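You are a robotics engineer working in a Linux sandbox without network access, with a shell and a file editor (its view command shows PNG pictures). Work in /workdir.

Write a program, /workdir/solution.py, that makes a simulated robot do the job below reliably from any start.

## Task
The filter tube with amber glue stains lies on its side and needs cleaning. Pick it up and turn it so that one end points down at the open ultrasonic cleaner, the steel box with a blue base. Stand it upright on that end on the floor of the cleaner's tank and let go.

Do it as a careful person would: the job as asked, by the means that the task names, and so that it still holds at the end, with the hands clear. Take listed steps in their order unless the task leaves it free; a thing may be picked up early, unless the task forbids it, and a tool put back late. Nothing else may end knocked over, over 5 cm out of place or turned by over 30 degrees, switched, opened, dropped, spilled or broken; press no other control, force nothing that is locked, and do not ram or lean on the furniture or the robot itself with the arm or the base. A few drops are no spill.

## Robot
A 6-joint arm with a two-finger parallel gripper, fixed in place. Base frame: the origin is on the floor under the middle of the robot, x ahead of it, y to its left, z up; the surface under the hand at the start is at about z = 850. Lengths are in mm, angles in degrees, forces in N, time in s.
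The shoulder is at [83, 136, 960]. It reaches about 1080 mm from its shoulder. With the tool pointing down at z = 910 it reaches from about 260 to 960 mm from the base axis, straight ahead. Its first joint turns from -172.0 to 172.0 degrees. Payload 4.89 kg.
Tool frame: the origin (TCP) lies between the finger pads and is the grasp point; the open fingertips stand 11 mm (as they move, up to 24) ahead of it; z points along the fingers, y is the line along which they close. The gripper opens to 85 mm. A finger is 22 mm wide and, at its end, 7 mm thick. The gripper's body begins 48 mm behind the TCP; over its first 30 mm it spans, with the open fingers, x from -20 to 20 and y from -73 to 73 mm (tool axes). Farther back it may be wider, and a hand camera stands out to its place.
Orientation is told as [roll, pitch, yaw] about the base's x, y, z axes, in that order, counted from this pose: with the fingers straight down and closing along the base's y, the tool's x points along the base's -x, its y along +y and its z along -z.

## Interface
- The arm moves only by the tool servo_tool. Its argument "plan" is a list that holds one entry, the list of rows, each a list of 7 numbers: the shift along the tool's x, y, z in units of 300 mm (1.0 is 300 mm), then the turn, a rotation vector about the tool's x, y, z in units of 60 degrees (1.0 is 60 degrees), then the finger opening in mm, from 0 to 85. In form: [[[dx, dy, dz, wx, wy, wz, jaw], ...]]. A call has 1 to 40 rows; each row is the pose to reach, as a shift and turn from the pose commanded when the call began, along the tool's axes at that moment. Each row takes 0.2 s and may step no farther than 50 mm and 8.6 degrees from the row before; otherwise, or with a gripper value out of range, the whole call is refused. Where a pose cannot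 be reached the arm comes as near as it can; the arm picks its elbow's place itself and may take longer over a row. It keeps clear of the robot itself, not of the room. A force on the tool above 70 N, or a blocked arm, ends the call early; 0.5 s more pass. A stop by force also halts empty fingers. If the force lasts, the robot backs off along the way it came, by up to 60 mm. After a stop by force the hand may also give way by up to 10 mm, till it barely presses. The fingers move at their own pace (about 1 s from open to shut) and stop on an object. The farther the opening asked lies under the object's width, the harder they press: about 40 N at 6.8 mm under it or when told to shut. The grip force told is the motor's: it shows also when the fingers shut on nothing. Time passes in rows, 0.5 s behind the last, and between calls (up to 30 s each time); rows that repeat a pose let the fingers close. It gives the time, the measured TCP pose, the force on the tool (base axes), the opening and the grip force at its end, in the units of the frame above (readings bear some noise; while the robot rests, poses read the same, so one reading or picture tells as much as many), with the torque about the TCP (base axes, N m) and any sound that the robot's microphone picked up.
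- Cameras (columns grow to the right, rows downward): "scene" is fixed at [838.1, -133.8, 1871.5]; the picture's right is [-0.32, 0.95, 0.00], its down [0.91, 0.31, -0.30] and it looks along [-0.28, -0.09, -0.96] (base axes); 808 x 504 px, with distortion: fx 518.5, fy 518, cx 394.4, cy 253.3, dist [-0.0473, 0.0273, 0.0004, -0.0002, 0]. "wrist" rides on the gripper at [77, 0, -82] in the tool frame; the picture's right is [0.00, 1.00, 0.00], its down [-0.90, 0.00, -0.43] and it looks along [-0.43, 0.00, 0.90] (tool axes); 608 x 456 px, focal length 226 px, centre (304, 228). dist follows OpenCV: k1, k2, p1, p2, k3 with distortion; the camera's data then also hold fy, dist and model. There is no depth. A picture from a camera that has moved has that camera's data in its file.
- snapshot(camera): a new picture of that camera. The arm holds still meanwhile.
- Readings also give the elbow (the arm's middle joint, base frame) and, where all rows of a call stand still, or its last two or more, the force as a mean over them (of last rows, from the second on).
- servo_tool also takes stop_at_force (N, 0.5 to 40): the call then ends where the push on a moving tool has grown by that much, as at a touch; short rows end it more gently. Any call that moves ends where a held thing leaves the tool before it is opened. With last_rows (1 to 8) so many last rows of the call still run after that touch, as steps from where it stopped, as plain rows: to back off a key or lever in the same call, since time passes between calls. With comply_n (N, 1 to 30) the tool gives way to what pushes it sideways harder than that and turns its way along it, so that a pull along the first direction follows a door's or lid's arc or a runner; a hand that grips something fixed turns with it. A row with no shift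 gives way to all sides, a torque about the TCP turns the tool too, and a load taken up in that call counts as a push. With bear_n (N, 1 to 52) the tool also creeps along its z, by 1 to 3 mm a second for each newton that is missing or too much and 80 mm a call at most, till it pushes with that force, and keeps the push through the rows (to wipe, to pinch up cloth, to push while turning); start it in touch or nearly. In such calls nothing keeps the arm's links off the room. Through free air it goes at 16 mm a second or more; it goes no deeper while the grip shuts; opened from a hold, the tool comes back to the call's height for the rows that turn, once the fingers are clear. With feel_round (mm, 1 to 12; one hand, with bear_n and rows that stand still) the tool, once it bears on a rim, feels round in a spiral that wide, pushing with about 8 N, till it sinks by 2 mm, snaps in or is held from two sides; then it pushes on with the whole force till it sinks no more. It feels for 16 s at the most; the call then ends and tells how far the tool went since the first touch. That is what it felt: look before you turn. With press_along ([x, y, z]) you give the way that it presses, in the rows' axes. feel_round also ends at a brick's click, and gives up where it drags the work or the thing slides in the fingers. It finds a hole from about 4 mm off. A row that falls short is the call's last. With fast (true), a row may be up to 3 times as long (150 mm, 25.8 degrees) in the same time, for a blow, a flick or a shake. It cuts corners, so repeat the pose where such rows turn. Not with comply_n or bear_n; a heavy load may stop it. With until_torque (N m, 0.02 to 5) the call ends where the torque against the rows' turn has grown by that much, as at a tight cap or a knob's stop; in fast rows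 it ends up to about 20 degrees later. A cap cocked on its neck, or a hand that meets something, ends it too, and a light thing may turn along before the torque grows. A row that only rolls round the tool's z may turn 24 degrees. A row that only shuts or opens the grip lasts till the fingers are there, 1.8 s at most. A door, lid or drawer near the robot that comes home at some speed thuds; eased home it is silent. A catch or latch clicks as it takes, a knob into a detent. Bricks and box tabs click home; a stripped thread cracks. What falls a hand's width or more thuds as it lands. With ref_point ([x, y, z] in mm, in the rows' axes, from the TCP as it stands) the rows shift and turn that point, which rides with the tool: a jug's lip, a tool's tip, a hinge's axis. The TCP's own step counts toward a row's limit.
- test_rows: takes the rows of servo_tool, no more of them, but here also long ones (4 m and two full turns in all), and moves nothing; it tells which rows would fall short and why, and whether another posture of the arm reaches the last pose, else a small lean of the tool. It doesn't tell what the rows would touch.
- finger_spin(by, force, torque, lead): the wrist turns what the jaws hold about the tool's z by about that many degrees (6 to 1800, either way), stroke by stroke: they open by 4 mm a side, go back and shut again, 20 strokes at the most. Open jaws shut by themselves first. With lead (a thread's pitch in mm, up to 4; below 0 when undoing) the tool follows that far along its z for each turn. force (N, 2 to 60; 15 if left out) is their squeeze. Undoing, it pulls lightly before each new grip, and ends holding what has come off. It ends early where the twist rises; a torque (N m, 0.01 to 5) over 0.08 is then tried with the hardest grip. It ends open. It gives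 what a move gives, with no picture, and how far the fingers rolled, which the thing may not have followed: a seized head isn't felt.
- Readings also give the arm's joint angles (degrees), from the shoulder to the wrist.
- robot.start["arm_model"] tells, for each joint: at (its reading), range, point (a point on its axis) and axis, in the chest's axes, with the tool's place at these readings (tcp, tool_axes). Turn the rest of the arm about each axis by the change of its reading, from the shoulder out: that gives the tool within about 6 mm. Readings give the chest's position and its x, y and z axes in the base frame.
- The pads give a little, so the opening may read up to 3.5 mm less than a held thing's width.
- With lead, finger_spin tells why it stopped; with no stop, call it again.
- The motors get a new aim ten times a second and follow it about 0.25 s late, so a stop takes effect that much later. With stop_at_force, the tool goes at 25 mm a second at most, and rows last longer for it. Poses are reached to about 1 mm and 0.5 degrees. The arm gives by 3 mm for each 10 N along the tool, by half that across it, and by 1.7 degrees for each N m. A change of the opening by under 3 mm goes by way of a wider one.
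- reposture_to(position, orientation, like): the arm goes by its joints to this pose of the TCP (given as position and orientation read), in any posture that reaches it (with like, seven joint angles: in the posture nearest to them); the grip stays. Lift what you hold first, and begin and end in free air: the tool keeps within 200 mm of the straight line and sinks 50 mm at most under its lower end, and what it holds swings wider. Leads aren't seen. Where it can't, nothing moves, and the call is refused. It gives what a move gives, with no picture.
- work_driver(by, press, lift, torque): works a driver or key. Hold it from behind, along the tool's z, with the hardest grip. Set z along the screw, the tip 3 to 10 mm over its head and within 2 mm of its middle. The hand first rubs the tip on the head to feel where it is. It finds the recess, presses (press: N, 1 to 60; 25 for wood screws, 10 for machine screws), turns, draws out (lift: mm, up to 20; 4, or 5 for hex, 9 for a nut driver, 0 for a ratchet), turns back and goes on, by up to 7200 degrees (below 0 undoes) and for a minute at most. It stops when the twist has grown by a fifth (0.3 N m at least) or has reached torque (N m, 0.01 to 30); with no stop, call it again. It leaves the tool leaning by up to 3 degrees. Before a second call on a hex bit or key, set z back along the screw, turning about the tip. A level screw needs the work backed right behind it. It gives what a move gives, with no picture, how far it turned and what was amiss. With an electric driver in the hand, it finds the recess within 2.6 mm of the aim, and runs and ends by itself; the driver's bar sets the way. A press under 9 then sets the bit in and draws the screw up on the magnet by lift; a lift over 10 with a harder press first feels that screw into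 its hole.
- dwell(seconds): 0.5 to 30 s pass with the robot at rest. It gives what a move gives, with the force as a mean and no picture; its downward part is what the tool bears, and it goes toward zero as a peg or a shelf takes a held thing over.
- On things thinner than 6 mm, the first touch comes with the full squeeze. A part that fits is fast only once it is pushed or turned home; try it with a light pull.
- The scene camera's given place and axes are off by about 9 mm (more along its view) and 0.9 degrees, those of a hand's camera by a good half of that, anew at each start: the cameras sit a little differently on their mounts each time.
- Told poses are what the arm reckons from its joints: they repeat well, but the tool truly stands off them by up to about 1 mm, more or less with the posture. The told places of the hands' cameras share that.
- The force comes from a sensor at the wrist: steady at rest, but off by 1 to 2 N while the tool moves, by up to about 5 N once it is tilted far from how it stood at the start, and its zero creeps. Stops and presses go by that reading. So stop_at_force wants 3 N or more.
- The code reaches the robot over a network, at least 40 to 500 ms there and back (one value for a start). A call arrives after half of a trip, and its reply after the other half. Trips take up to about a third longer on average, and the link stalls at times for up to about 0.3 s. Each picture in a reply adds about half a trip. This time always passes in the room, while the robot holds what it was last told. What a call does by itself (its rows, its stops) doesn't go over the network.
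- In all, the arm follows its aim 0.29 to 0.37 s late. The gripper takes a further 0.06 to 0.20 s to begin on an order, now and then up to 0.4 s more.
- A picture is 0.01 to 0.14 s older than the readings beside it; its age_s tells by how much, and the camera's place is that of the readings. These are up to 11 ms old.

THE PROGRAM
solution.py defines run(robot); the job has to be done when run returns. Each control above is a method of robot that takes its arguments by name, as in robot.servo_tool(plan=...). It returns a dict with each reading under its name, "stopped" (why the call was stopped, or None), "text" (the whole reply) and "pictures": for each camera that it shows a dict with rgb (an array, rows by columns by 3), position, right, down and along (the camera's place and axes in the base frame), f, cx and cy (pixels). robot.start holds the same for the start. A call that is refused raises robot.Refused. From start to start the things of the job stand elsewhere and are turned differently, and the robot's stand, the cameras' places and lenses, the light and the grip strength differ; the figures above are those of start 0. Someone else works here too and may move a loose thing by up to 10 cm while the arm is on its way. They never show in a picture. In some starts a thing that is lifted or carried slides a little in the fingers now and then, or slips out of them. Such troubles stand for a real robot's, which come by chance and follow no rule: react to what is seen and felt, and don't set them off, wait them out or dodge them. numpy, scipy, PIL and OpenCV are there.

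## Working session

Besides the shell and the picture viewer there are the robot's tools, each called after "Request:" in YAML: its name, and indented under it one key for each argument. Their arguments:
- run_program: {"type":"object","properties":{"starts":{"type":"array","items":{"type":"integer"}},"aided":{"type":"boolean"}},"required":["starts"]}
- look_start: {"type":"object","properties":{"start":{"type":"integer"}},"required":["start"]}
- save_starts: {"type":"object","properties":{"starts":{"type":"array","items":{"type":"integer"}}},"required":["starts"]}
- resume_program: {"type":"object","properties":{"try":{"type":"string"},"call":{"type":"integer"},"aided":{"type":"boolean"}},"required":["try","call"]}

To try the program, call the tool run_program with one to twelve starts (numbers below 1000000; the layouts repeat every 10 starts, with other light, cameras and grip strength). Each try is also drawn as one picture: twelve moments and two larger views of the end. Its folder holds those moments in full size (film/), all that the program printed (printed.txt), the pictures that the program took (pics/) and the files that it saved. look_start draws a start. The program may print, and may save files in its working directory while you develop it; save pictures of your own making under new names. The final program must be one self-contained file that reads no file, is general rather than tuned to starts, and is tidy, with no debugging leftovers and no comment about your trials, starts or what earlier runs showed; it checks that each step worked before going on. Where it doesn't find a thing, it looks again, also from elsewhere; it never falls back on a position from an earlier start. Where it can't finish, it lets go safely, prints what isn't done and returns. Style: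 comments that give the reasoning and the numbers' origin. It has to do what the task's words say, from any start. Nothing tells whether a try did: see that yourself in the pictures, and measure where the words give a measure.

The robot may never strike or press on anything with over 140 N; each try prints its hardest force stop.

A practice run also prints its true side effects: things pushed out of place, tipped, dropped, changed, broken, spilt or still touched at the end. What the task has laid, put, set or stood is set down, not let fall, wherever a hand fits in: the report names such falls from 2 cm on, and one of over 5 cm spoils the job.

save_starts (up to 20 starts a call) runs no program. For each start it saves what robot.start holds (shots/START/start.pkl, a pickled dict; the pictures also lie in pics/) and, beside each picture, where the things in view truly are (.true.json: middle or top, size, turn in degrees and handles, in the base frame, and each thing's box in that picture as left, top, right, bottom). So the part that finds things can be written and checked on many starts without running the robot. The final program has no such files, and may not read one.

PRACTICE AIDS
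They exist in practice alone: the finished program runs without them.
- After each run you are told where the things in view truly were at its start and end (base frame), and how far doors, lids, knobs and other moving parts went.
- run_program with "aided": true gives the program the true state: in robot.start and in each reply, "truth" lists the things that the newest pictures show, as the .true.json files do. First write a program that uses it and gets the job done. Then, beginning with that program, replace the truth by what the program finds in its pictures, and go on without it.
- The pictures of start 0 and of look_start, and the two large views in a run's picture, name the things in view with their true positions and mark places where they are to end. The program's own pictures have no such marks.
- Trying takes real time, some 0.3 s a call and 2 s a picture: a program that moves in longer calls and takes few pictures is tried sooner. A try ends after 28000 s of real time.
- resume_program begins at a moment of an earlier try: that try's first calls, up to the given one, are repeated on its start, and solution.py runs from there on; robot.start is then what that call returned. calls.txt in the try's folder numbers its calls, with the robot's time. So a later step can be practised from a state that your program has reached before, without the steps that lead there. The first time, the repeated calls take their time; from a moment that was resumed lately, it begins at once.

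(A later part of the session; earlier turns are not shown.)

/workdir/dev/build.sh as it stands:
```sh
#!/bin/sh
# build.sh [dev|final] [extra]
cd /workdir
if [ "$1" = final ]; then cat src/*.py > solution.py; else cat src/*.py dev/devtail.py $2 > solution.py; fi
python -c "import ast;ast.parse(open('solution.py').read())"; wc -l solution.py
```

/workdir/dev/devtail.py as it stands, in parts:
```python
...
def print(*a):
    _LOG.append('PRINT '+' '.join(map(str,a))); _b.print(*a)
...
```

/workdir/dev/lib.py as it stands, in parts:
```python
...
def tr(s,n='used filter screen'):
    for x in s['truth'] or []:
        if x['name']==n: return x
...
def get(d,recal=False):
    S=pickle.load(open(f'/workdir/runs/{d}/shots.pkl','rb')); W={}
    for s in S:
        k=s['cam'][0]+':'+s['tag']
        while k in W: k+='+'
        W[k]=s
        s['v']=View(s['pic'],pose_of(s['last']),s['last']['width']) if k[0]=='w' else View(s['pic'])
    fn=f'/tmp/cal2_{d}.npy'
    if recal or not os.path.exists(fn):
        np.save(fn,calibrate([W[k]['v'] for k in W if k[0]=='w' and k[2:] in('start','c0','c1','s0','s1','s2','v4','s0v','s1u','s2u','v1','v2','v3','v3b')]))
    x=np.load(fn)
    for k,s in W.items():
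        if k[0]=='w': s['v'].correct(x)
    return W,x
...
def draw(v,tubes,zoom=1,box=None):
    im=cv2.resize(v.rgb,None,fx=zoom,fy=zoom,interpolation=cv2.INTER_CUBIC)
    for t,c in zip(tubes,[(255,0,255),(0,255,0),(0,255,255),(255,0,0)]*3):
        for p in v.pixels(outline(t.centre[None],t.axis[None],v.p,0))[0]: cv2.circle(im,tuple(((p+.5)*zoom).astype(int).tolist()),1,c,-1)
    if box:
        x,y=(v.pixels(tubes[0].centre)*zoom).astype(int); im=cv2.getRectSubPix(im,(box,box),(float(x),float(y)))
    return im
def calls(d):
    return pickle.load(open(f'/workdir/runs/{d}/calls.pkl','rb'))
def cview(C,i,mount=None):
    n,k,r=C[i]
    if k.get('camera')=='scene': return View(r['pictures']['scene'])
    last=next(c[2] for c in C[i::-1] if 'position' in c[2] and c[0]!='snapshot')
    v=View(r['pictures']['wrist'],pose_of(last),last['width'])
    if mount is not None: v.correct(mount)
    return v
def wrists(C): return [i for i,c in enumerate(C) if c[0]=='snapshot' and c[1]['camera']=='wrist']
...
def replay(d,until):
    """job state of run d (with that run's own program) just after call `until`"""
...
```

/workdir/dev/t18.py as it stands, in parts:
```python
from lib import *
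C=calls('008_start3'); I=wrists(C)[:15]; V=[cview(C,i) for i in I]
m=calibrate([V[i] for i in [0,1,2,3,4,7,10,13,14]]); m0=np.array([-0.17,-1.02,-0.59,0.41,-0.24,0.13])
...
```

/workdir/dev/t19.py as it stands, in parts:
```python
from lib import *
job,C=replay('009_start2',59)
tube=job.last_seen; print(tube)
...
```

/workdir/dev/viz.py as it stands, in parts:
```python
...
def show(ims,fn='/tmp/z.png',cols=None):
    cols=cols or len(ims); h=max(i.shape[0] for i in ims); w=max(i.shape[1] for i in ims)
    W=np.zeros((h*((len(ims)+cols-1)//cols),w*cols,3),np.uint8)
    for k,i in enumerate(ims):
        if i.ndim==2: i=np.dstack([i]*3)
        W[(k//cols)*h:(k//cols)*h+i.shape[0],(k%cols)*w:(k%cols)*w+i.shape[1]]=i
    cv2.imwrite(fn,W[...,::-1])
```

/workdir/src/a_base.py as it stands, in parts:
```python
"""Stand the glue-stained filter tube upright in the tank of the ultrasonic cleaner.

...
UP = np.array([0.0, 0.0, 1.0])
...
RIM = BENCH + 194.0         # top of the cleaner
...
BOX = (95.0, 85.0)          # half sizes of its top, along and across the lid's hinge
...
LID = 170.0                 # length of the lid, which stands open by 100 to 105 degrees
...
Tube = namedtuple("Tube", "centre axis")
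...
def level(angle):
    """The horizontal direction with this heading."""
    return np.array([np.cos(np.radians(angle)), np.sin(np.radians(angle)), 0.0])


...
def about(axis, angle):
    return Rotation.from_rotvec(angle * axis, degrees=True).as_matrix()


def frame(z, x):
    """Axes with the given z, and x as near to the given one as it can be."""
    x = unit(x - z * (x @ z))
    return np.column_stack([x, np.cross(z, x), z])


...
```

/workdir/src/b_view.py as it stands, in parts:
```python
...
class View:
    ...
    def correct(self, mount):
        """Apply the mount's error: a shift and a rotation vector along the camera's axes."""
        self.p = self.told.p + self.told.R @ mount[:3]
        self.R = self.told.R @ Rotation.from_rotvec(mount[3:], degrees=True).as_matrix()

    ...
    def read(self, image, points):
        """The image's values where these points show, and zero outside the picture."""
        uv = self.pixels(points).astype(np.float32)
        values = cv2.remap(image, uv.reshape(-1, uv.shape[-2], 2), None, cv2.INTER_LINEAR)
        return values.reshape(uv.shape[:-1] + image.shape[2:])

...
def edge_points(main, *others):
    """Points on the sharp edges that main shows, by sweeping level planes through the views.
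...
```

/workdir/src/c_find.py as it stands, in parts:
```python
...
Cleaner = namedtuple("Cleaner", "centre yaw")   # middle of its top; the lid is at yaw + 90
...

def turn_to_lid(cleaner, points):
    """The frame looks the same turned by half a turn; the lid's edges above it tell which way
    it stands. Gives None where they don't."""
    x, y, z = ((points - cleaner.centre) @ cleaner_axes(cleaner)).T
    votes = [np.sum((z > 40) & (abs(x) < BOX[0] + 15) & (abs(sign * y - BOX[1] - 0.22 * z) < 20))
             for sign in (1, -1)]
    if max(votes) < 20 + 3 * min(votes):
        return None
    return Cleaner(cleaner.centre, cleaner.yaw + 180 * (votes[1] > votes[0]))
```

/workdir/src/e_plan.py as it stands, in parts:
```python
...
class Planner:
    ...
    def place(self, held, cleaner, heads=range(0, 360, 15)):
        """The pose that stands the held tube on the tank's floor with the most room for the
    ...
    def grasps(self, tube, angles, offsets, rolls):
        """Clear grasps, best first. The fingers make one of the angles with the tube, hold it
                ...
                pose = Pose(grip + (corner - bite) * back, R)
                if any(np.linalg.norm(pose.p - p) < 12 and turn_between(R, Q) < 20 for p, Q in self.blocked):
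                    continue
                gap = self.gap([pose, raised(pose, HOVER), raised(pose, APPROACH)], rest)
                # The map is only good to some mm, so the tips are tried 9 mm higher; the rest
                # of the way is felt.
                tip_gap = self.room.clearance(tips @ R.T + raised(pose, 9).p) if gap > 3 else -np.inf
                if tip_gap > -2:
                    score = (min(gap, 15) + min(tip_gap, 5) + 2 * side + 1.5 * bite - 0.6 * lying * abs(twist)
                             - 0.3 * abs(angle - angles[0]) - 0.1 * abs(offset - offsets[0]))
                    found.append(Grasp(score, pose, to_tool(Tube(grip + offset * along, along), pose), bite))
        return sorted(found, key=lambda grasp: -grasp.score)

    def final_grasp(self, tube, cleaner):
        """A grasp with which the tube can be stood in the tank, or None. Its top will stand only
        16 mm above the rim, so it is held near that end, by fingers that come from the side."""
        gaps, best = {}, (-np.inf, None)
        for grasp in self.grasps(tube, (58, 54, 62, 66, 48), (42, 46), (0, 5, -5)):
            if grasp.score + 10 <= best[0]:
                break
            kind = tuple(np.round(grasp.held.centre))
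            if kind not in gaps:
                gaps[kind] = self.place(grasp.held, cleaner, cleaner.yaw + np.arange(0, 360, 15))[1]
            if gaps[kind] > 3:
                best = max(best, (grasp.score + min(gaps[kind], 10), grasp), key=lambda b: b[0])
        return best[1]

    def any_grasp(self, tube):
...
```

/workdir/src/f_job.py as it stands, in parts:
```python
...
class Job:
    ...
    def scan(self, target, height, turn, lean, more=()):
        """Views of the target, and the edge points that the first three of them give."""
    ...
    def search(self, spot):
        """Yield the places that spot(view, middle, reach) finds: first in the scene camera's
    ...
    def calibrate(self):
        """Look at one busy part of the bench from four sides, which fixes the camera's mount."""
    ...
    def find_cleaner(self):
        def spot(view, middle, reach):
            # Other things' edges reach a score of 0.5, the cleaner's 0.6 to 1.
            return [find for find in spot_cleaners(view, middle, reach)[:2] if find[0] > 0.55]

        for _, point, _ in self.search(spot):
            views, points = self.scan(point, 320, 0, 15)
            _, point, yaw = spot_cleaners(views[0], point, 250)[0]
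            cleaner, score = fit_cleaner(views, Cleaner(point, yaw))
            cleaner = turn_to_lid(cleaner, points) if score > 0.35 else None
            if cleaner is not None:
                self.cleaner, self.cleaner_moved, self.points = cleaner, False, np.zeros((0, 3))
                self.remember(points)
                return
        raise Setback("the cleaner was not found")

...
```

View /tmp/z.png

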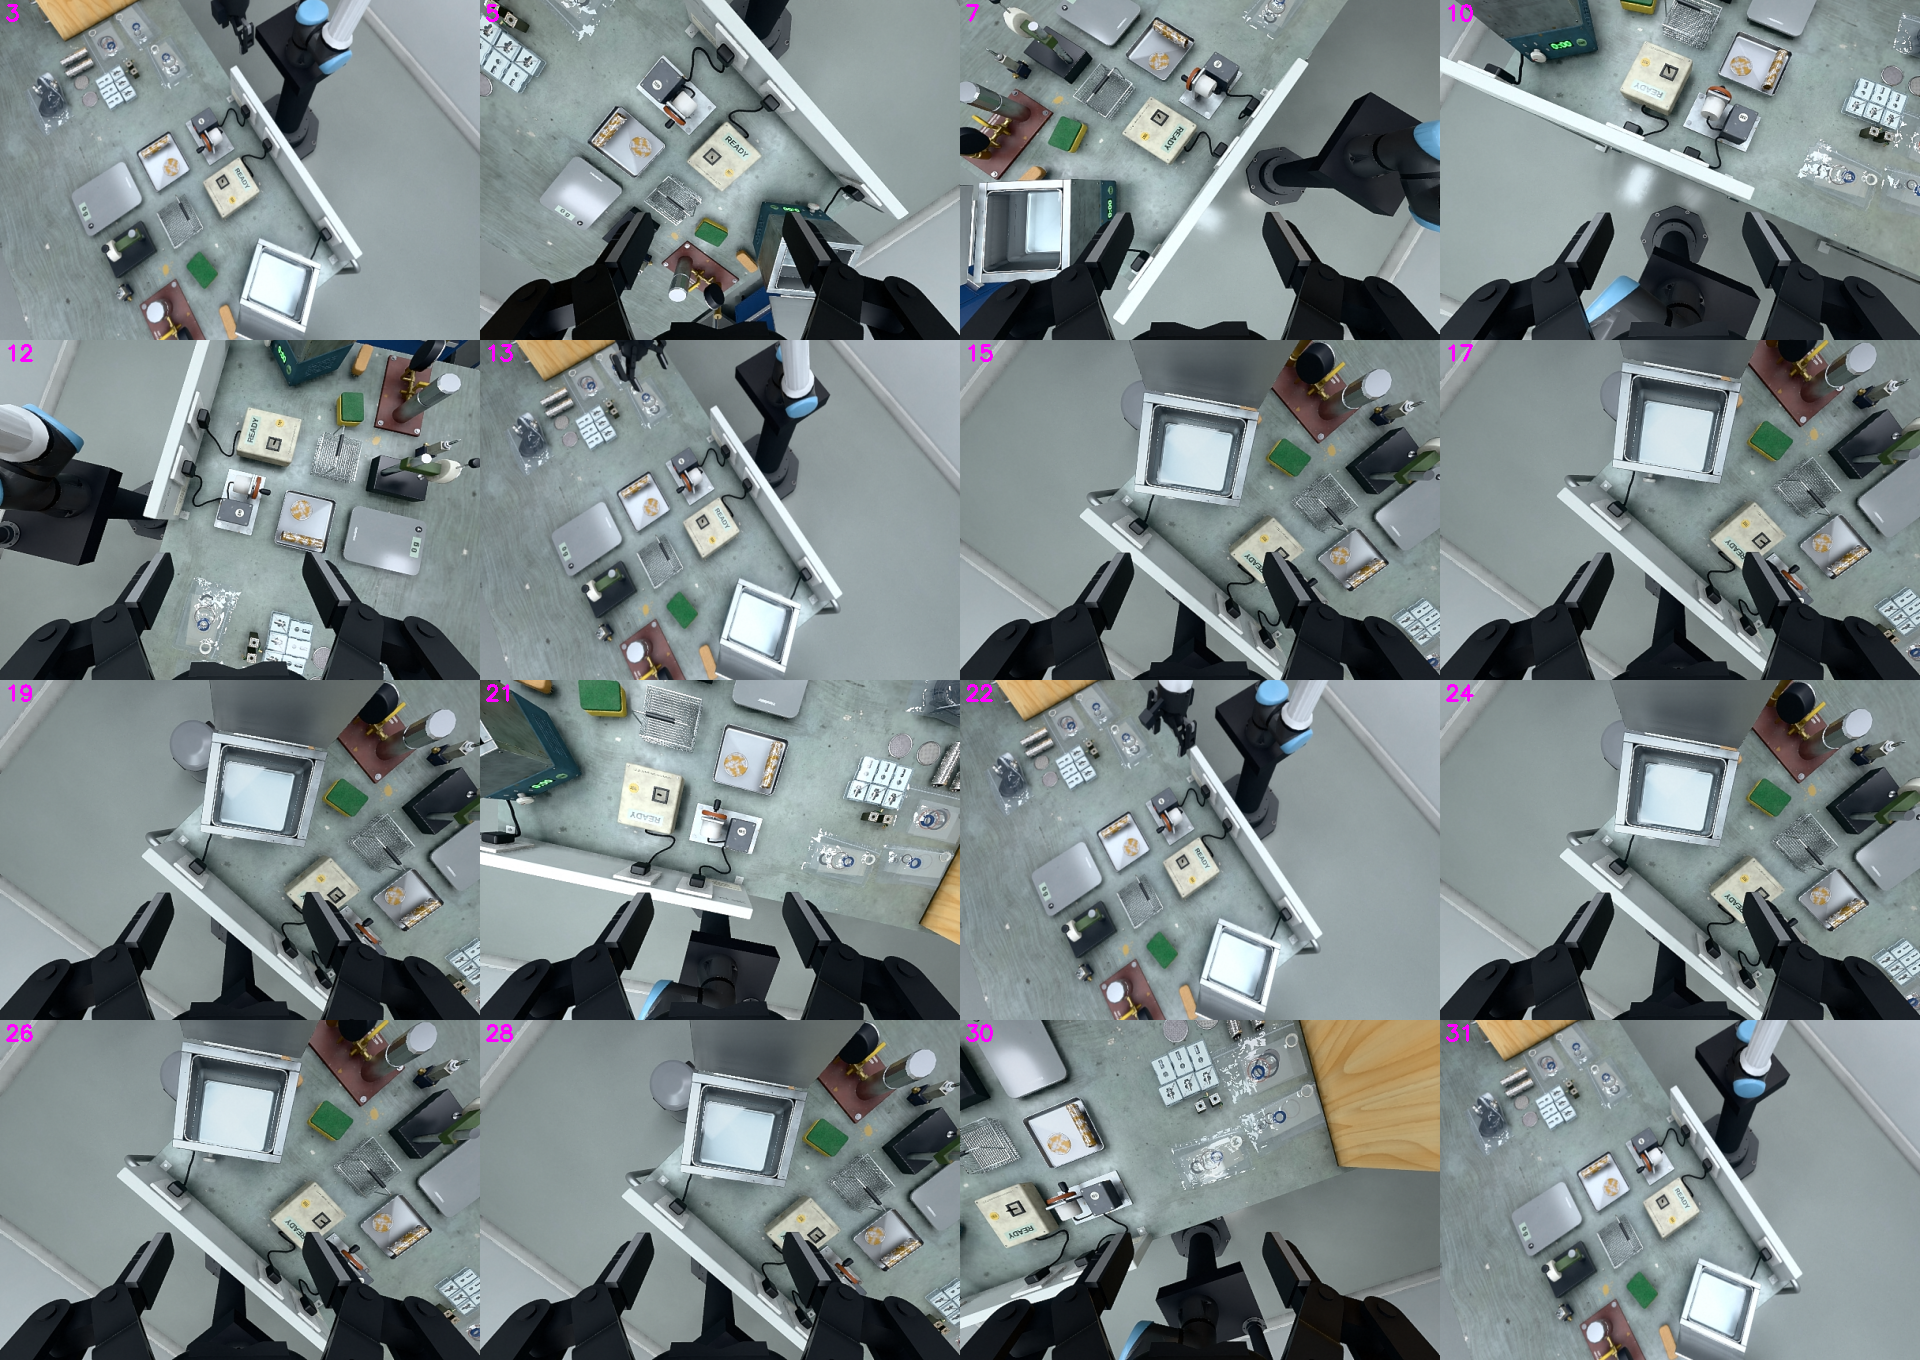

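```bash
cd /workdir && python - <<'EOF'
def sub(fn, old, new):
    s=open(fn).read(); assert s.count(old)==1,(fn,old,s.count(old)); open(fn,'w').write(s.replace(old,new))
f='src/c_find.py'
s=open(f).read()
i=s.index('def turn_to_lid')
s=s[:i]+'''def turn_to_lid(cleaner, eye, points):
    """The frame looks the same turned by half a turn. The lid is on the side where edges are
    seen in its place, and none behind it. Gives None where that is not clear."""
    votes = []
    for yaw in (cleaner.yaw, cleaner.yaw + 180):
        hinge = cleaner.centre + BOX[1] * level(yaw + 90)
        axes = frame(about(level(yaw), -12.5) @ UP, level(yaw))
        seen, start = (points - hinge) @ axes, (eye - hinge) @ axes
        crossing = start + (seen - start) * (start[1] / (start[1] - seen[:, 1:2] + 1e-9))
        on = (abs(seen[:, 0]) < BOX[0] + 15) & (abs(seen[:, 1]) < 20) & (seen[:, 2] > 40)
        behind = ((seen[:, 1] * np.sign(start[1]) < -30) & (abs(crossing[:, 0]) < BOX[0] - 15)
                  & (abs(crossing[:, 2] - LID / 2) < LID / 2 - 25))
        votes.append(on.sum() - behind.sum())
    if max(votes) < 0.1 * min(votes) or abs(votes[0] - votes[1]) < 50:
        return None
    return Cleaner(cleaner.centre, cleaner.yaw + 180 * (votes[1] > votes[0]))
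'''
open(f,'w').write(s)
f='src/f_job.py'
sub(f,'''        for _, point, _ in self.search(spot):
            views, points = self.scan(point, 320, 0, 15)''','''        for (_, point, _), turn in zip(self.search(spot), itertools.cycle((0, 70, -70))):
            views, points = self.scan(point, 320, turn, 20)''')
sub(f,"turn_to_lid(cleaner, points)","turn_to_lid(cleaner, views[0].p, points)")
EOF
cd dev; cat > t21.py <<'EOF'
from lib import *
import inspect
src=open('/workdir/src/c_find.py').read(); src=src[src.index('def turn_to_lid'):].replace("votes.append(on.sum() - behind.sum())","votes.append(on.sum() - behind.sum()); print(on.sum(),behind.sum(),end=' | ')"); exec(src)
for d in ['009_start0','009_start1','009_start2','008_start3','009_start4']+['010_start%d'%i for i in range(5,10)]:
    C=calls(d); I=wrists(C)[:7]; V=[cview(C,i) for i in I]; m=calibrate(V[:5])
    for v in V: v.correct(m)
    t=tr(C[I[4]][2],'ultrasonic cleaner'); pts=edge_points(*V[4:7])
    cl=Cleaner(np.r_[t['centre'][:2],RIM],t['yaw']); r=turn_to_lid(cl,V[4].p,pts); print(d,r and r.yaw-t['yaw'])
EOF
python t21.py; cd ..; for s in 5 7 8 9; do grep -E 'study|final_grasp|free_side|follow_slide|standing|PRINT|leant|lean' runs/010_start$s/log.txt | cut -c1-200; done
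```

```text
579 0 | 0 934 | 009_start0 0.0
170 0 | 0 493 | 009_start1 0.0
440 0 | 0 64 | 009_start2 0.0
561 0 | 0 795 | 008_start3 0.0
132 0 | 0 489 | 009_start4 0.0
301 0 | 0 251 | 010_start5 0.0
0 0 | 0 493 | 010_start6 0.0
403 0 | 0 707 | 010_start7 0.0
561 0 | 0 1075 | 010_start8 0.0
372 0 | 0 92 | 010_start9 0.0
  spot_cleaners -> ((0.90, [ 776.85  -18.08 1041.  ], 76), (0.46, [ 664.29    9.98 1041.  ], 76), (0.41, [ 478.41 -315.28 1041.  ], 136), (0.40, [ 603.45 -185.8  1041.  ], 136)) [0.5s]
  spot_cleaners -> ((0.90, [ 776.85  -18.08 1041.  ], 76), (0.46, [ 664.29    9.98 1041.  ], 76), (0.44, [ 478.41 -315.28 1041.  ], 136), (0.41, [ 420.87 -259.71 1041.  ], 136)) [0.5s]
  spot_cleaners -> ((0.88, [ 794.8   -20.49 1041.  ], 76), (0.49, [ 753.19 -187.38 1041.  ], 76), (0.43, [1025.56  -30.91 1041.  ], 44), (0.40, [ 621.39  -27.97 1041.  ], 168)) [0.0s]
  fit_cleaner -> (C[ 792.3  -20.5 1044. ] 75.8, 0.55) [0.1s]
  study -> T[ 491.1 -506.1  869.7] h134.8 e0.0 [7.8s]
  final_grasp -> (35.37, P[ 459.7 -472.5  885. ] h-53 l32 s1, T[30.8 -0.  37.5] h-0.0 e32.0, 10.60) [4.1s]
  free_side -> -1 [0.0s]
  follow_slide -> (T[30.3 -0.3 39.8] h0.1 e34.5, 0.99) [0.4s]
  follow_slide -> (T[36.2 -0.1 44.9] h0.1 e36.9, 0.89) [0.4s]
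  fit_cleaner -> (C[ 792.7  -20.4 1044. ] 76.3, 0.54) [0.0s]
  follow_slide -> (T[36.  -0.4 45.2] h0.1 e36.7, 0.90) [0.4s]
  fit_cleaner -> (C[ 793.   -20.5 1044. ] 76.2, 0.52) [0.0s]
  standing_tube -> T[ 793.9  -20.4 1003. ] h0.0 e90.0 [0.2s]
PRINT Done: the tube stands upright on the floor of the cleaner's tank.
  spot_cleaners -> ((0.99, [ 777.17  -45.61 1041.  ], 40), (0.47, [ 616.33 -431.49 1041.  ], 136), (0.43, [ 686.74 -234.32 1041.  ], 44), (0.40, [ 647.23 -143.97 1041.  ], 132)) [0.5s]
  spot_cleaners -> ((0.99, [ 777.17  -45.61 1041.  ], 40), (0.42, [ 689.67 -233.14 1041.  ], 48), (0.42, [ 616.33 -431.49 1041.  ], 136), (0.40, [ 604.33  -92.38 1041.  ], 128)) [0.5s]
  spot_cleaners -> ((0.83, [ 776.92  -48.43 1041.  ], 40), (0.43, [ 614.49 -127.63 1041.  ], 44), (0.40, [ 1.02491e+03 -6.40000e-01  1.04100e+03], 144), (0.39, [ 830.08 -321.91 1041.  ], 136)) [0.0s]
  fit_cleaner -> (C[ 777.5  -48.  1044. ] 40.5, 0.56) [0.1s]
  study -> T[ 561.8 -507.1  866.9] h134.8 e0.0 [8.0s]
  final_grasp -> (35.01, P[ 530.3 -473.5  882.2] h-53 l32 s1, T[30.8 -0.  37.5] h-0.0 e32.0, 10.60) [4.0s]
  free_side -> -1 [0.0s]
  follow_slide -> (T[32.1 -0.4 39.7] h-0.5 e32.4, 1.00) [0.4s]
  follow_slide -> (T[31.5 -0.  41.6] h-0.5 e31.3, 0.89) [0.4s]
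  fit_cleaner -> (C[ 781.4  -48.5 1044. ] 40.5, 0.60) [0.0s]
  standing_tube -> T[ 775.2  -49.3 1003. ] h0.0 e90.0 [0.2s]
PRINT Done: the tube stands upright on the floor of the cleaner's tank.
  spot_cleaners -> ((0.97, [ 571.55  551.55 1041.  ], 80), (0.42, [ 560.43  488.52 1041.  ], 80), (0.42, [ 360.   84. 1041.], 0), (0.40, [ 564.  220. 1041.], 0)) [0.5s]
  spot_cleaners -> ((0.97, [ 571.55  551.55 1041.  ], 80), (0.42, [ 564.  220. 1041.], 0), (0.42, [ 560.43  488.52 1041.  ], 80), (0.41, [ 360.   84. 1041.], 0)) [0.5s]
  spot_cleaners -> ((1.00, [ 569.92  553.87 1041.  ], 80), (0.43, [ 814.69  486.35 1041.  ], 4), (0.43, [ 731.1   491.23 1041.  ], 164), (0.39, [ 789.27  672.47 1041.  ], 76)) [0.0s]
  fit_cleaner -> (C[ 569.   554.2 1044. ] 79.6, 0.75) [0.1s]
  study -> T[705.3 -60.8 867.6] h-0.4 e0.0 [6.9s]
  final_grasp -> (34.03, P[751.3 -59.7 883. ] h-172 l32 s1, T[30.8  0.  37.5] h0.0 e32.0, 10.60) [3.5s]
  free_side -> 1 [0.0s]
  follow_slide -> (T[27.6  1.2 36.3] h0.6 e32.4, 1.00) [0.4s]
  follow_slide -> (T[27.5  1.1 37.6] h0.5 e31.8, 0.89) [0.4s]
  fit_cleaner -> (C[ 572.7  554.9 1044. ] 79.4, 0.64) [0.0s]
  standing_tube -> T[ 569.9  550.5 1003. ] h0.0 e90.0 [0.2s]
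PRINT Done: the tube stands upright on the floor of the cleaner's tank.
  spot_cleaners -> ((0.82, [ 254.94  647.38 1041.  ], 28), (0.45, [ 225.55  240.67 1041.  ], 132), (0.44, [ 556.44  339.45 1041.  ], 132), (0.41, [ 284.98  590.87 1041.  ], 28)) [0.5s]
  spot_cleaners -> ((0.84, [ 256.81  643.85 1041.  ], 28), (0.44, [ 553.47  336.77 1041.  ], 132), (0.41, [ 283.4   589.96 1041.  ], 24), (0.40, [ 658.18  412.24 1041.  ], 136)) [0.5s]
  spot_cleaners -> ((0.80, [ 245.17  644.45 1041.  ], 28), (0.41, [ 432.77  820.1  1041.  ], 92), (0.38, [ 272.63  889.48 1041.  ], 40), (0.36, [ 383.44  767.81 1041.  ], 28)) [0.0s]
  fit_cleaner -> (C[ 246.6  645.4 1044. ] 27.0, 0.48) [0.1s]
  study -> T[754.  385.8 867.2] h44.7 e0.0 [7.5s]
  final_grasp -> (33.75, P[720.3 354.4 882.6] h37 l32 s1, T[30.8  0.  37.5] h0.0 e32.0, 10.60) [3.0s]
PRINT Setback: the tube is not where it was.
  study -> T[739.7 412.8 867.8] h94.6 e0.0 [4.7s]
  final_grasp -> (40.25, P[743.1 370.9 880.8] h95 l32 s1, T[28.7 -0.  33.3] h-0.0 e32.0, 13.00) [7.2s]
  free_side -> 0 [0.0s]
  follow_slide -> (T[28.4 -0.2 33.1] h-0.4 e31.9, 1.00) [0.4s]
  follow_slide -> (T[27.9  0.7 32.3] h-0.4 e32.7, 0.96) [0.4s]
  fit_cleaner -> (C[ 246.6  646.4 1044. ] 206.7, 0.54) [0.0s]
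  standing_tube -> T[ 235.1  658.1 1003. ] h0.0 e90.0 [0.2s]
PRINT Done: the tube stands upright on the floor of the cleaner's tank.
```

```bash
cd /workdir && python - <<'EOF'
def sub(fn, old, new):
    s=open(fn).read(); assert s.count(old)==1,(fn,old,s.count(old)); open(fn,'w').write(s.replace(old,new))
f='src/e_plan.py'
sub(f,'''        for grasp in self.grasps(tube, (58, 54, 62, 66, 48), (42, 46), (0, 5, -5)):
            if grasp.score + 10 <= best[0]:
                break
            kind = tuple(np.round(grasp.held.centre))
            if kind not in gaps:
                gaps[kind] = self.place(grasp.held, cleaner, cleaner.yaw + np.arange(0, 360, 15))[1]
            if gaps[kind] > 3:
                best = max(best, (grasp.score + min(gaps[kind], 10), grasp), key=lambda b: b[0])
        return best[1]
''','''        for rolls in ((0,), (5, -5)):
            for grasp in self.grasps(tube, (58, 54, 62, 66, 48), (42, 46), rolls):
                if grasp.score + 10 <= best[0]:
                    break
                kind = tuple(np.round(grasp.held.centre))
                if kind not in gaps:
                    gaps[kind] = self.place(grasp.held, cleaner, cleaner.yaw + np.arange(0, 360, 15))[1]
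                if gaps[kind] > 3:
                    best = max(best, (grasp.score + min(gaps[kind], 10), grasp), key=lambda b: b[0])
            if best[1]:
                break
        return best[1]
''')
sub(f,"2 * side + 1.5 * bite - 0.6","2 * side - 0.6")
EOF
dev/build.sh dev; cd dev; cat > t22.py <<'EOF'
from lib import *
# planning state of each layout, for offline tests
for lay,d in enumerate(['009_start0','009_start1','009_start2','008_start3','009_start4','010_start5','011_start6','010_start7','010_start8','010_start9']):
    if not os.path.exists(f'/workdir/runs/{d}') or os.path.exists(f'/tmp/lay{lay}.pkl'): continue
    C=calls(d); job,C=replay(d,wrists(C)[14])
    T={x['name']:x for c in C[:wrists(C)[14]] for x in c[2].get('truth') or []}
    if job.last_seen is None: print(lay,'failed'); continue
    pickle.dump((C[0][2],job.points,job.cleaner[:],job.last_seen[:],T),open(f'/tmp/lay{lay}.pkl','wb')); print(lay,job.last_seen,job.cleaner)
EOF
python t22.py
```

```text
1359 solution.py
setback 14 the arm did not get where it should (None)
replay differs at 15
0 failed
setback 14 the arm did not get where it should (None)
replay differs at 15
1 failed
setback 14 the arm did not get where it should (None)
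replay differs at 15
2 failed
setback 14 the arm did not get where it should (None)
replay differs at 15
3 failed
setback 14 the arm did not get where it should (None)
replay differs at 15
4 failed
setback 14 the arm did not get where it should (None)
replay differs at 15
5 failed
setback 14 the arm did not get where it should (None)
replay differs at 15
7 failed
setback 14 the arm did not get where it should (None)
replay differs at 15
8 failed
setback 14 the arm did not get where it should (None)
replay differs at 15
9 failed
```

Request:
run_program:
  starts: [6,12,22]
  aided: true

```text
start 6: the program ran to its end; ended at 121 s after 64 calls; force stops 0; side effects: none; picture: runs/011_start6/film.png
truly, at the start (base frame, mm): used filter screen middle [805.0, 39.0, 868.0], turned 90.0 degrees; pulse counter plug middle [458.0, 150.0, 950.0], turned 90.0 degrees; coil tester plug middle [458.0, 290.0, 950.0], turned 90.0 degrees; counter zero key middle [615.0, 72.0, 912.0], slid to -0.0 (shut 0.0, open 2.0); encoder wheel crank middle [643.0, 150.0, 914.0], turned to 0.0 degrees (shut 0.0, open 360.0); pulse counter cord middle [496.0, 112.0, 867.0]; coil tester cord middle [514.0, 285.0, 865.0]
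truly, at the end (base frame, mm): used filter screen middle [679.0, 652.0, 1003.0], turned -35.0 degrees; cleaner lid middle [765.0, 709.0, 1132.0], turned to 105.0 degrees (shut 0.0, open 105.0); ultrasonic cleaner middle [676.0, 643.0, 947.0], turned -53.0 degrees; coil test key middle [660.0, 360.0, 900.0], slid to -0.0 (shut 0.0, open 2.0); ultrasonic cleaner plug middle [458.0, 620.0, 950.0], turned 90.0 degrees; ultrasonic cleaner cord middle [583.0, 692.0, 891.0]; sponge middle [860.0, 480.0, 866.0]; coil tester middle [640.0, 320.0, 888.0], turned 90.0 degrees; air pump knob middle [1020.0, 665.0, 1042.0], slid to -0.0 (shut 0.0, open 60.0); parts brush middle [860.0, 650.0, 867.0], turned 82.0 degrees; filter housing cap middle [1020.0, 505.0, 965.0], turned 90.0 degrees; coil tester plug middle [458.0, 290.0, 950.0], turned 90.0 degrees; wire basket middle [850.0, 310.0, 897.0], turned 90.0 degrees; coil tester cord middle [514.0, 285.0, 865.0]
truly, parts that move: counter zero key slides from 0 (shut) to 2 (open) mm: -0 at the start, -0 to -0 on the way, -0 at the end; encoder wheel crank turns from 0 (shut) to 360 (open) degrees: 0 at the start, 0 to 0 on the way, 0 at the end; coil test key slides from 0 (shut) to 2 (open) mm: -0 at the start, -0 to -0 on the way, -0 at the end; cleaner start key slides from 0 (shut) to 2 (open) mm: -0 at the start, -0 to -0 on the way, -0 at the end; cleaner timer dial turns from 0 (shut) to 180 (open) degrees: 0 at the start, 0 to 0 on the way, 0 at the end; cleaner lid turns from 0 (shut) to 105 (open) degrees: 104.9 at the start, 104.9 to 105 on the way, 105 at the end; nozzle case lid turns from 0 (shut) to 170 (open) degrees: -0 at the start, -0 to -0 on the way, -0 at the end; needle case lid turns from 0 (shut)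 to 170 (open) degrees: -0 at the start, -0 to -0 on the way, -0 at the end
Done: the tube stands upright on the floor of the cleaner's tank.

start 12: the program ran to its end; ended at 485 s after 276 calls; force stops 0; side effects: none; picture: runs/011_start12/film.png
truly, at the start (base frame, mm): used filter screen middle [805.0, -561.0, 868.0], turned 90.0 degrees; cleaner lid middle [556.0, -72.0, 1132.0], turned to 105.0 degrees (shut 0.0, open 105.0); ultrasonic cleaner plug middle [458.0, 20.0, 950.0], turned 90.0 degrees; ultrasonic cleaner middle [620.0, 18.0, 947.0], turned 145.0 degrees; ultrasonic cleaner cord middle [522.0, -43.0, 867.0]; coil tester plug middle [458.0, -310.0, 950.0], turned 90.0 degrees; cleaner timer dial middle [720.0, 69.0, 892.0], turned to 0.0 degrees (shut 0.0, open 180.0)
truly, at the end (base frame, mm): used filter screen middle [798.0, -437.0, 871.0], turned 96.0 degrees; encoder wheel crank middle [643.0, -450.0, 914.0], turned to 0.0 degrees (shut 0.0, open 360.0); counter zero key middle [615.0, -528.0, 912.0], slid to -0.0 (shut 0.0, open 2.0); used strainer disc middle [790.0, -472.0, 855.0], turned 90.0 degrees; steel parts tray middle [805.0, -505.0, 859.0], turned 90.0 degrees; wire basket middle [850.0, -290.0, 897.0], turned 90.0 degrees; coil test key middle [660.0, -240.0, 900.0], slid to -0.0 (shut 0.0, open 2.0); coil tester middle [640.0, -280.0, 888.0], turned 90.0 degrees; pulse counter plug middle [458.0, -450.0, 950.0], turned 90.0 degrees; coil tester plug middle [458.0, -310.0, 950.0], turned 90.0 degrees; gauge plunger middle [1064.0, -310.0, 988.0], slid to -0.0 (shut 0.0, open 25.0); pulse counter cord middle [496.0, -488.0, 867.0]; coil tester cord middle [514.0, -315.0, 865.0]; thickness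 gauge middle [1040.0, -310.0, 925.0], turned 90.0 degrees; parts scale middle [1040.0, -505.0, 859.0], turned 90.0 degrees; cleaner lid middle [556.0, -72.0, 1132.0], turned to 105.0 degrees (shut 0.0, open 105.0)
truly, parts that move: cleaner lid turns from 0 (shut) to 105 (open) degrees: 105 at the start, 105 to 105 on the way, 105 at the end; cleaner timer dial turns from 0 (shut) to 180 (open) degrees: 0 at the start, 0 to 0 on the way, 0 at the end; coil test key slides from 0 (shut) to 2 (open) mm: -0 at the start, -0 to -0 on the way, -0 at the end; encoder wheel crank turns from 0 (shut) to 360 (open) degrees: 0 at the start, 0 to 0 on the way, 0 at the end; counter zero key slides from 0 (shut) to 2 (open) mm: -0 at the start, -0 to -0 on the way, -0 at the end; nozzle case lid turns from 0 (shut) to 170 (open) degrees: -0 at the start, -0 to -0 on the way, -0 at the end; needle case lid turns from 0 (shut) to 170 (open) degrees: -0 at the start, -0 to -0 on the way, -0 at the end; gauge plunger slides from 0 (shut) to 25 (open) mm: -0 at the start, -0 to -0 on the way, -0 at the end
Setback: the tube slipped out of the fingers.
Setback: the tube is not where it was.
Setback: the tube is not where it was.
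Setback: the tube is not where it was.
Setback: the tube is not where it was.
Setback: the tube is not where it was.
Setback: the tube is not where it was.
Setback: the tube is not where it was.
Setback: the tube is not where it was.
Not done: the tube does not stand in the cleaner's tank.

start 22: the program ran to its end; ended at 179 s after 87 calls; force stops 0; side effects: none; picture: runs/011_start22/film.png
truly, at the start (base frame, mm): used filter screen middle [805.0, -561.0, 868.0], turned 90.0 degrees; cleaner lid middle [556.0, -72.0, 1132.0], turned to 105.0 degrees (shut 0.0, open 105.0); ultrasonic cleaner plug middle [458.0, 20.0, 950.0], turned 90.0 degrees; ultrasonic cleaner middle [620.0, 18.0, 947.0], turned 145.0 degrees; cleaner timer dial middle [720.0, 69.0, 892.0], turned to 0.0 degrees (shut 0.0, open 180.0); ultrasonic cleaner cord middle [522.0, -43.0, 867.0]
truly, at the end (base frame, mm): used filter screen middle [617.0, 18.0, 1003.0], turned -22.0 degrees; cleaner lid middle [556.0, -72.0, 1132.0], turned to 105.0 degrees (shut 0.0, open 105.0); ultrasonic cleaner plug middle [458.0, 20.0, 950.0], turned 90.0 degrees; ultrasonic cleaner middle [620.0, 18.0, 947.0], turned 145.0 degrees; coil tester plug middle [458.0, -310.0, 950.0], turned 90.0 degrees; coil test key middle [660.0, -240.0, 900.0], slid to -0.0 (shut 0.0, open 2.0)
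truly, parts that move: cleaner lid turns from 0 (shut) to 105 (open) degrees: 105 at the start, 105 to 105 on the way, 105 at the end; cleaner timer dial turns from 0 (shut) to 180 (open) degrees: 0 at the start, 0 to 0 on the way, 0 at the end; coil test key slides from 0 (shut) to 2 (open) mm: -0 at the start, -0 to -0 on the way, -0 at the end; encoder wheel crank turns from 0 (shut) to 360 (open) degrees: 0 at the start, 0 to 0 on the way, 0 at the end; counter zero key slides from 0 (shut) to 2 (open) mm: -0 at the start, -0 to -0 on the way, -0 at the end; nozzle case lid turns from 0 (shut) to 170 (open) degrees: -0 at the start, -0 to -0 on the way, -0 at the end; needle case lid turns from 0 (shut) to 170 (open) degrees: -0 at the start, -0 to -0 on the way, -0 at the end; nozzle case lid turns from 0 (shut) to 170 (open) degrees: -0 at the start, -0 to -0 on the way, -0 at the end
Setback: the tube is not where it was.
Done: the tube stands upright on the floor of the cleaner's tank.
```

```bash
cd /workdir && grep -v 'route ->' runs/011_start12/log.txt | sed -n '58,175p' | cut -c1-190
```

```text
  fit_tube -> (T[ 775.2 -518.7  857.9] h-92.3 e16.8, 0.30) [0.2s]
  fit_tube -> (T[ 784.3 -436.5  826.8] h-66.5 e45.3, 0.25) [0.2s]
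  fit_tube -> (T[ 786.6 -440.3  827.6] h-68.7 e51.4, 0.27) [0.2s]
  is_blotched -> True [0.0s]
  is_blotched -> True [0.0s]
  fit_tube -> (T[ 804.9 -562.2  866.9] h-0.2 e-0.5, 0.62) [0.3s]
  refine_tube -> T[ 804.9 -562.2  866.9] h-0.2 e-0.5 [0.3s]
  study -> T[ 804.9 -562.2  866.9] h-0.2 e0.0 [6.9s]
  place -> (P[ 617.    15.9 1049. ] h-125 l62 s-1, 9.39) [0.3s]
  place -> (P[ 617.    15.9 1045. ] h-125 l62 s-1, 8.75) [0.3s]
  place -> (P[ 623.8   25.6 1045. ] h-125 l58 s-1, 8.94) [0.4s]
  final_grasp -> (15.25, P[ 758.9 -562.   880.1] h-0 l28 s1, T[34.4 -0.  33.2] h0.0 e28.0, 13.00) [1.2s]
37 t66.8 n5 [758.2, -561.2, 960.0] F[-0.2, 0.0, 0.0] T[0.02, -0.02, 0.04] w85.1 q[-53, 49, 54, 121, 67, 130] 
38 t68.6 n2 [758.1, -561.4, 960.0] F[0.6, -0.2, 0.7] T[0.06, 0.14, 0.04] w40.0 q[-53, 49, 54, 121, 67, 130] mean force: [0.31, -0.05, 0.47]
39 t71.1 n9 [758.9, -561.6, 920.0] F[-0.3, 0.0, 0.6] T[0.03, 0.03, 0.05] w40.0 q[-53, 51, 57, 126, 67, 130] 
40 snap wrist ([805.0, -561.0, 868.0], 90.0, 90)
  fit_tube -> (T[ 805.  -562.   866.9] h-0.5 e0.0, 0.74) [0.1s]
  free_side -> -1 [0.0s]
41 t72.6 n2 [758.8, -559.1, 920.1] F[-0.4, -0.1, 0.7] T[0.03, -0.01, 0.04] w40.0 q[-53, 51, 57, 126, 68, 130] 
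42 t75.6 n11 [758.7, -559.1, 889.2] F[0.3, -0.3, 1.6] T[0.06, 0.15, 0.06] w40.0 q[-53, 52, 59, 129, 68, 130] 
43 t77.0 n3 [758.0, -550.9, 889.8] F[-0.6, -0.1, 0.9] T[0.03, -0.01, 0.04] w40.0 q[-52, 51, 60, 130, 68, 131] 
44 t79.1 n7 [759.1, -550.7, 880.3] F[-0.1, 0.6, 0.7] T[-0.06, 0.04, 0.0] w40.0 q[-52, 52, 61, 131, 68, 131] 
45 snap wrist ([805.0, -558.0, 868.0], 87.0, 90)
  fit_tube -> (T[ 805.5 -559.3  866.9] h-2.7 e0.0, 0.70) [0.1s]
46 t81.2 n2 [759.1, -550.7, 880.5] F[0.1, 0.1, 1.1] T[-0.02, 0.05, 0.03] w28.4 q[-52, 52, 61, 131, 68, 131] mean force: [-0.35, 0.18, 0.97]
47 snap wrist ([806.0, -551.0, 868.0], 90.0, 90)
  fit_tube -> (T[ 806.6 -552.6  866.9] h-0.6 e-0.0, 0.79) [0.1s]
48 t83.7 n7 [759.0, -550.5, 920.1] F[-0.4, 0.0, -0.1] T[0.02, 0.01, 0.02] w28.4 q[-52, 50, 59, 127, 68, 131] 
49 t86.1 n9 [758.1, -550.3, 1087.6] F[-0.3, 0.4, 1.5] T[-0.02, 0.05, -0.01] w0.0 q[-52, 45, 42, 106, 68, 131] stopped in row 9: the held thing left the tool; the commanded pose is now the me
PRINT Setback: the tube slipped out of the fingers.
50 t87.8 n2 [758.3, -550.6, 1087.0] F[0.1, -0.1, 0.5] T[0.04, 0.05, 0.04] w40.0 q[-52, 45, 42, 106, 68, 131] mean force: [-0.02, 0.04, 0.53]
51 t89.2 n3 [758.3, -550.2, 1126.6] F[0.0, 0.3, -0.2] T[-0.01, 0.0, 0.02] w40.0 q[-52, 46, 35, 100, 68, 131] 
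52 t91.0 n2 [758.2, -550.3, 1126.6] F[-0.2, -0.1, 0.0] T[0.04, -0.01, 0.03] w85.1 q[-52, 46, 35, 100, 68, 131] mean force: [0.02, 0.21, -0.12]
53 snap scene ([798.0, -437.0, 871.0], 96.0, 88)
  spot_tubes -> ((0.48, [ 805.3  -448.48  864.5 ], 40), (0.24, [ 969.22 -175.53  864.5 ], 60), (0.15, [ 647.92 -467.16  864.5 ], 110), (0.15, [ 860.71 -422.41  864.5 ], 10)) [0.5s]
54 t100.6 n40 [765.1, -493.9, 1185.3] F[0.3, -0.7, -0.4] T[0.11, 0.0, 0.01] w85.1 q[-40, 40, 39, 105, 100, -107] 
55 t103.1 n9 [764.0, -483.4, 1203.2] F[0.1, -0.4, 0.3] T[0.12, 0.01, 0.0] w85.1 q[-38, 39, 39, 107, 106, -151] 
56 snap wrist ([798.0, -437.0, 871.0], 96.0, 88)
57 t104.7 n3 [727.8, -456.2, 1203.1] F[-0.2, -0.4, 0.0] T[0.11, -0.03, 0.02] w85.1 q[-38, 31, 53, 112, 106, -151] 
58 snap wrist ([798.0, -437.0, 871.0], 96.0, 88)
59 t106.5 n3 [790.9, -446.4, 1203.5] F[-0.2, -0.7, 0.1] T[0.13, -0.03, 0.0] w85.1 q[-35, 40, 37, 104, 108, -148] 
60 snap wrist ([798.0, -437.0, 871.0], 96.0, 88)
  edge_points -> arr(7464, 3) [1.5s]
  spot_tubes -> ((0.65, [ 767.58 -462.25  864.5 ], 110), (0.21, [ 614.62 -433.53  864.5 ], 100), (0.16, [ 855.14 -425.06  864.5 ], 20), (0.16, [ 725.29 -416.29  864.5 ], 150)) [0.0s]
61 t116.8 n40 [698.6, -452.5, 1041.3] F[0.4, 0.0, 1.2] T[0.06, 0.09, 0.02] w85.1 q[-47, 30, 72, 121, 83, 91] 
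62 t119.6 n10 [672.6, -440.5, 1010.8] F[0.0, -0.1, 0.9] T[0.06, 0.04, 0.02] w85.1 q[-49, 27, 80, 125, 78, 145] 
63 snap wrist ([798.0, -437.0, 871.0], 96.0, 88)
64 t121.2 n3 [634.5, -416.3, 1010.3] F[0.4, -0.3, 0.1] T[0.06, 0.06, 0.02] w85.1 q[-51, 22, 89, 127, 77, 143] 
65 snap wrist ([798.0, -437.0, 871.0], 96.0, 88)
66 t122.8 n3 [696.4, -403.2, 1010.6] F[-0.2, 0.0, 0.5] T[0.02, -0.02, 0.01] w85.1 q[-46, 27, 81, 126, 79, 148] 
67 snap wrist ([798.0, -437.0, 871.0], 96.0, 88)
68 t125.0 n6 [578.5, -474.8, 1010.2] F[0.4, -0.1, 0.3] T[0.06, 0.06, 0.02] w85.1 q[-58, 21, 89, 125, 76, 136] 
69 snap wrist ([798.0, -437.0, 871.0], 96.0, 88)
70 t127.8 n9 [766.4, -406.2, 1010.3] F[0.2, 0.2, 0.8] T[0.0, 0.06, 0.01] w85.1 q[-42, 35, 68, 122, 80, 152] 
71 snap wrist ([798.0, -437.0, 871.0], 96.0, 88)
  edge_points -> arr(6362, 3) [1.2s]
  guess_tubes -> (T[ 804.8 -438.5  867.1] h175.1 e0.7) [0.0s]
  fit_tube -> (T[ 766.3 -468.1  870.1] h123.4 e48.9, 0.42) [0.3s]
  fit_tube -> (T[ 766.3 -468.   870.3] h123.4 e48.4, 0.42) [0.2s]
  fit_tube -> (T[ 797.3 -437.1  868.7] h-179.2 e0.8, 0.63) [0.2s]
  fit_tube -> (T[ 797.3 -437.1  868.6] h-179.3 e0.8, 0.63) [0.2s]
  is_blotched -> True [0.0s]
  fit_tube -> (T[ 797.4 -437.1  869.5] h-179.2 e3.1, 0.63) [0.2s]
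  refine_tube -> T[ 797.4 -437.1  869.5] h-179.2 e3.1 [0.3s]
  study -> T[ 797.4 -437.1  869.5] h-179.2 e0.0 [4.7s]
  place -> (P[ 617.    15.9 1045. ] h-125 l62 s-1, 8.75) [0.4s]
  place -> (P[ 617.    15.9 1045. ] h-125 l66 s-1, 7.39) [0.4s]
  final_grasp -> (20.80, P[ 755.4 -437.6  882.7] h1 l28 s1, T[30.9 -0.  31.4] h-0.0 e28.0, 13.00) [0.9s]
72 t132.9 n4 [755.4, -438.4, 961.6] F[-0.1, 0.2, 0.1] T[0.0, 0.01, 0.02] w85.1 q[-47, 38, 75, 132, 69, 135] 
73 t134.6 n2 [755.5, -438.2, 961.7] F[0.2, 0.3, 0.7] T[-0.01, 0.07, 0.01] w40.3 q[-47, 38, 75, 132, 69, 135] mean force: [0.02, 0.29, 0.43]
74 t137.2 n9 [755.5, -438.3, 921.8] F[-0.1, 0.2, 0.3] T[0.0, 0.01, 0.02] w40.3 q[-47, 40, 77, 137, 69, 135] 
75 snap wrist ([798.0, -437.0, 871.0], 96.0, 88)
  fit_tube -> (T[ 796.9 -437.4  869.5] h179.7 e0.0, 0.75) [0.1s]
  free_side -> 0 [0.0s]
76 t138.7 n2 [755.5, -438.3, 921.7] F[0.2, 0.3, 0.6] T[-0.01, 0.06, 0.02] w40.3 q[-47, 40, 77, 137, 69, 135] 
77 t141.6 n11 [755.4, -437.6, 890.7] F[-0.3, 0.1, 0.6] T[0.03, 0.02, 0.03] w40.3 q[-47, 42, 78, 140, 69, 135] 
78 t143.8 n7 [755.6, -437.4, 882.1] F[0.2, 0.1, 0.5] T[0.02, 0.08, 0.05] w40.3 q[-47, 43, 79, 141, 69, 135] 
79 snap wrist ([798.0, -437.0, 871.0], 96.0, 88)
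  fit_tube -> (T[ 775.6 -437.9  869.5] h-180.0 e0.0, 0.73) [0.1s]
PRINT Setback: the tube is not where it was.
80 t147.3 n12 [755.1, -437.2, 1131.4] F[0.4, 0.3, 0.1] T[-0.01, 0.07, 0.01] w40.3 q[-47, 32, 58, 110, 69, 135] 
81 t149.2 n2 [755.1, -437.3, 1131.4] F[0.2, -0.4, 0.4] T[0.07, 0.06, 0.06] w84.8 q[-47, 32, 58, 110, 69, 135] mean force: [0.28, -0.23, 0.25]
82 snap scene ([798.0, -437.0, 871.0], 96.0, 88)
  spot_tubes -> ((0.49, [ 805.3  -448.48  864.5 ], 40), (0.24, [ 969.22 -175.53  864.5 ], 60), (0.19, [ 643.62 -458.15  864.5 ], 100), (0.15, [ 860.71 -422.41  864.5 ], 10)) [0.5s]
83 t151.6 n5 [707.7, -443.9, 1223.1] F[0.0, -0.2, 0.3] T[0.05, 0.01, 0.03] w84.8 q[-47, 40, 24, 73, 80, 129] 
84 snap wrist ([798.0, -437.0, 871.0], 96.0, 88)
85 t153.2 n3 [669.3, -421.4, 1222.8] F[0.8, 1.0, -0.5] T[-0.08, 0.08, -0.02] w84.8 q[-48, 30, 41, 79, 80, 128] 
86 snap wrist ([798.0, -437.0, 871.0], 96.0, 88)
87 t154.9 n3 [730.8, -405.2, 1222.5] F[-0.5, 0.4, -0.2] T[-0.03, -0.07, 0.0] w84.8 q[-43, 39, 26, 74, 81, 132] 
88 snap wrist ([798.0, -437.0, 871.0], 96.0, 88)
  edge_points -> arr(10545, 3) [1.5s]
  spot_tubes -> ((0.60, [ 766.42 -461.63  869.48], 110), (0.21, [ 618.53 -443.6   869.48], 80), (0.17, [ 673.53 -232.44  869.48], 170), (0.15, [ 854.83 -426.78  869.48], 20)) [0.0s]
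89 t158.6 n8 [670.7, -440.2, 1015.6] F[0.0, 0.3, 0.1] T[-0.01, 0.0, 0.0] w84.8 q[-49, 27, 81, 124, 78, 144] 
90 snap wrist ([798.0, -437.0, 871.0], 96.0, 88)
91 t160.2 n3 [633.5, -415.1, 1015.2] F[0.0, -0.1, -0.2] T[0.03, 0.0, 0.01] w84.8 q[-51, 21, 89, 127, 77, 143] 
92 snap wrist ([798.0, -437.0, 871.0], 96.0, 88)
93 t161.8 n3 [695.9, -401.6, 1015.1] F[-0.4, -0.1, 1.1] T[0.04, -0.02, 0.02] w84.8 q[-46, 27, 81, 125, 79, 148] 
94 snap wrist ([798.0, -437.0, 871.0], 96.0, 88)
95 t164.1 n6 [576.9, -474.0, 1015.8] F[0.2, 0.0, 0.1] T[0.03, 0.04, -0.01] w84.8 q[-58, 21, 89, 125, 75, 136] 
96 snap wrist ([798.0, -437.0, 871.0], 96.0, 88)
97 t166.9 n9 [765.7, -405.6, 1015.4] F[-0.1, 0.1, -0.3] T[-0.02, -0.03, 0.01] w84.8 q[-42, 35, 68, 121, 80, 152] 
98 snap wrist ([798.0, -437.0, 871.0], 96.0, 88)
  edge_points -> arr(6391, 3) [1.3s]
  guess_tubes -> (T[ 804.9 -438.5  866.3] h176.6 e1.1) [0.0s]
  fit_tube -> (T[ 766.2 -467.8  870.9] h123.7 e48.5, 0.43) [0.3s]
  fit_tube -> (T[ 766.1 -468.   871.1] h123.6 e48.8, 0.43) [0.2s]
  fit_tube -> (T[ 797.9 -437.   868.7] h-179.5 e1.4, 0.63) [0.2s]
  fit_tube -> (T[ 797.9 -437.   868.7] h-179.4 e1.1, 0.63) [0.2s]
  is_blotched -> True [0.0s]
  fit_tube -> (T[ 797.7 -436.9  869.8] h-179.6 e2.9, 0.62) [0.2s]
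  refine_tube -> T[ 797.7 -436.9  869.8] h-179.6 e2.9 [0.3s]
  study -> T[ 797.7 -436.9  869.8] h-179.6 e0.0 [4.5s]
  place -> (P[ 617.    15.9 1045. ] h-125 l66 s-1, 7.39) [0.3s]
  final_grasp -> (15.36, P[ 755.7 -437.2  883. ] h0 l24 s1, T[33.   0.  29.2] h-0.0 e24.0, 13.00) [0.5s]
99 t171.5 n4 [756.4, -438.2, 962.1] F[-0.2, -0.9, 0.9] T[0.14, 0.04, 0.08] w84.8 q[-46, 38, 71, 127, 72, 135] 
100 t173.3 n2 [756.5, -438.0, 962.2] F[-0.2, -0.5, 1.1] T[0.09, 0.04, 0.05] w40.3 q[-46, 38, 71, 127, 72, 135] mean force: [0.08, -0.67, 0.97]
101 t175.8 n9 [756.6, -438.2, 921.8] F[-0.1, -0.4, 0.9] T[0.08, 0.04, 0.06] w40.3 q[-46, 41, 74, 132, 72, 135] 
102 snap wrist ([798.0, -437.0, 871.0], 96.0, 88)
```

```bash
cd /workdir/dev && grep calibrate ../runs/011_start12/log.txt | tail -1; cat >> lib.py <<'EOF'
def mount_of(d):
    import re
    l=[x for x in open(f'/workdir/runs/{d}/log.txt') if 'calibrate ->' in x][-1]
    return np.array(re.search(r'\[(.*?)\]',l).group(1).split(),float)
def T(x,y,z,h,e=0): return Tube(np.array([x,y,z],float),level(h)*np.cos(np.radians(e))+UP*np.sin(np.radians(e)))
EOF
cat > t23.py <<'EOF'
from lib import *
d='011_start12'; C=calls(d); m=mount_of(d)
a=T(797.4,-437.1,869.5,-179.2); b=T(775.6,-437.9,869.5,180)
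show([draw(cview(C,53),[a],3,640),draw(cview(C,63,m),[a],3,640),draw(cview(C,75,m),[a],2,640),draw(cview(C,79,m),[a,b],2,640)],cols=2)
print(tr(C[79][2]))
EOF
python t23.py
```

```text
  calibrate -> [-0.5  -3.45 -6.41  0.85  0.26 -0.16] [1.3s]
{'name': 'used filter screen', 'centre': [798.0, -437.0, 871.0], 'size': [29.0, 29.0, 114.0], 'yaw': 96.0, 'tilt': 88, 'foot_top_z': [850.0, 891.0]}
```

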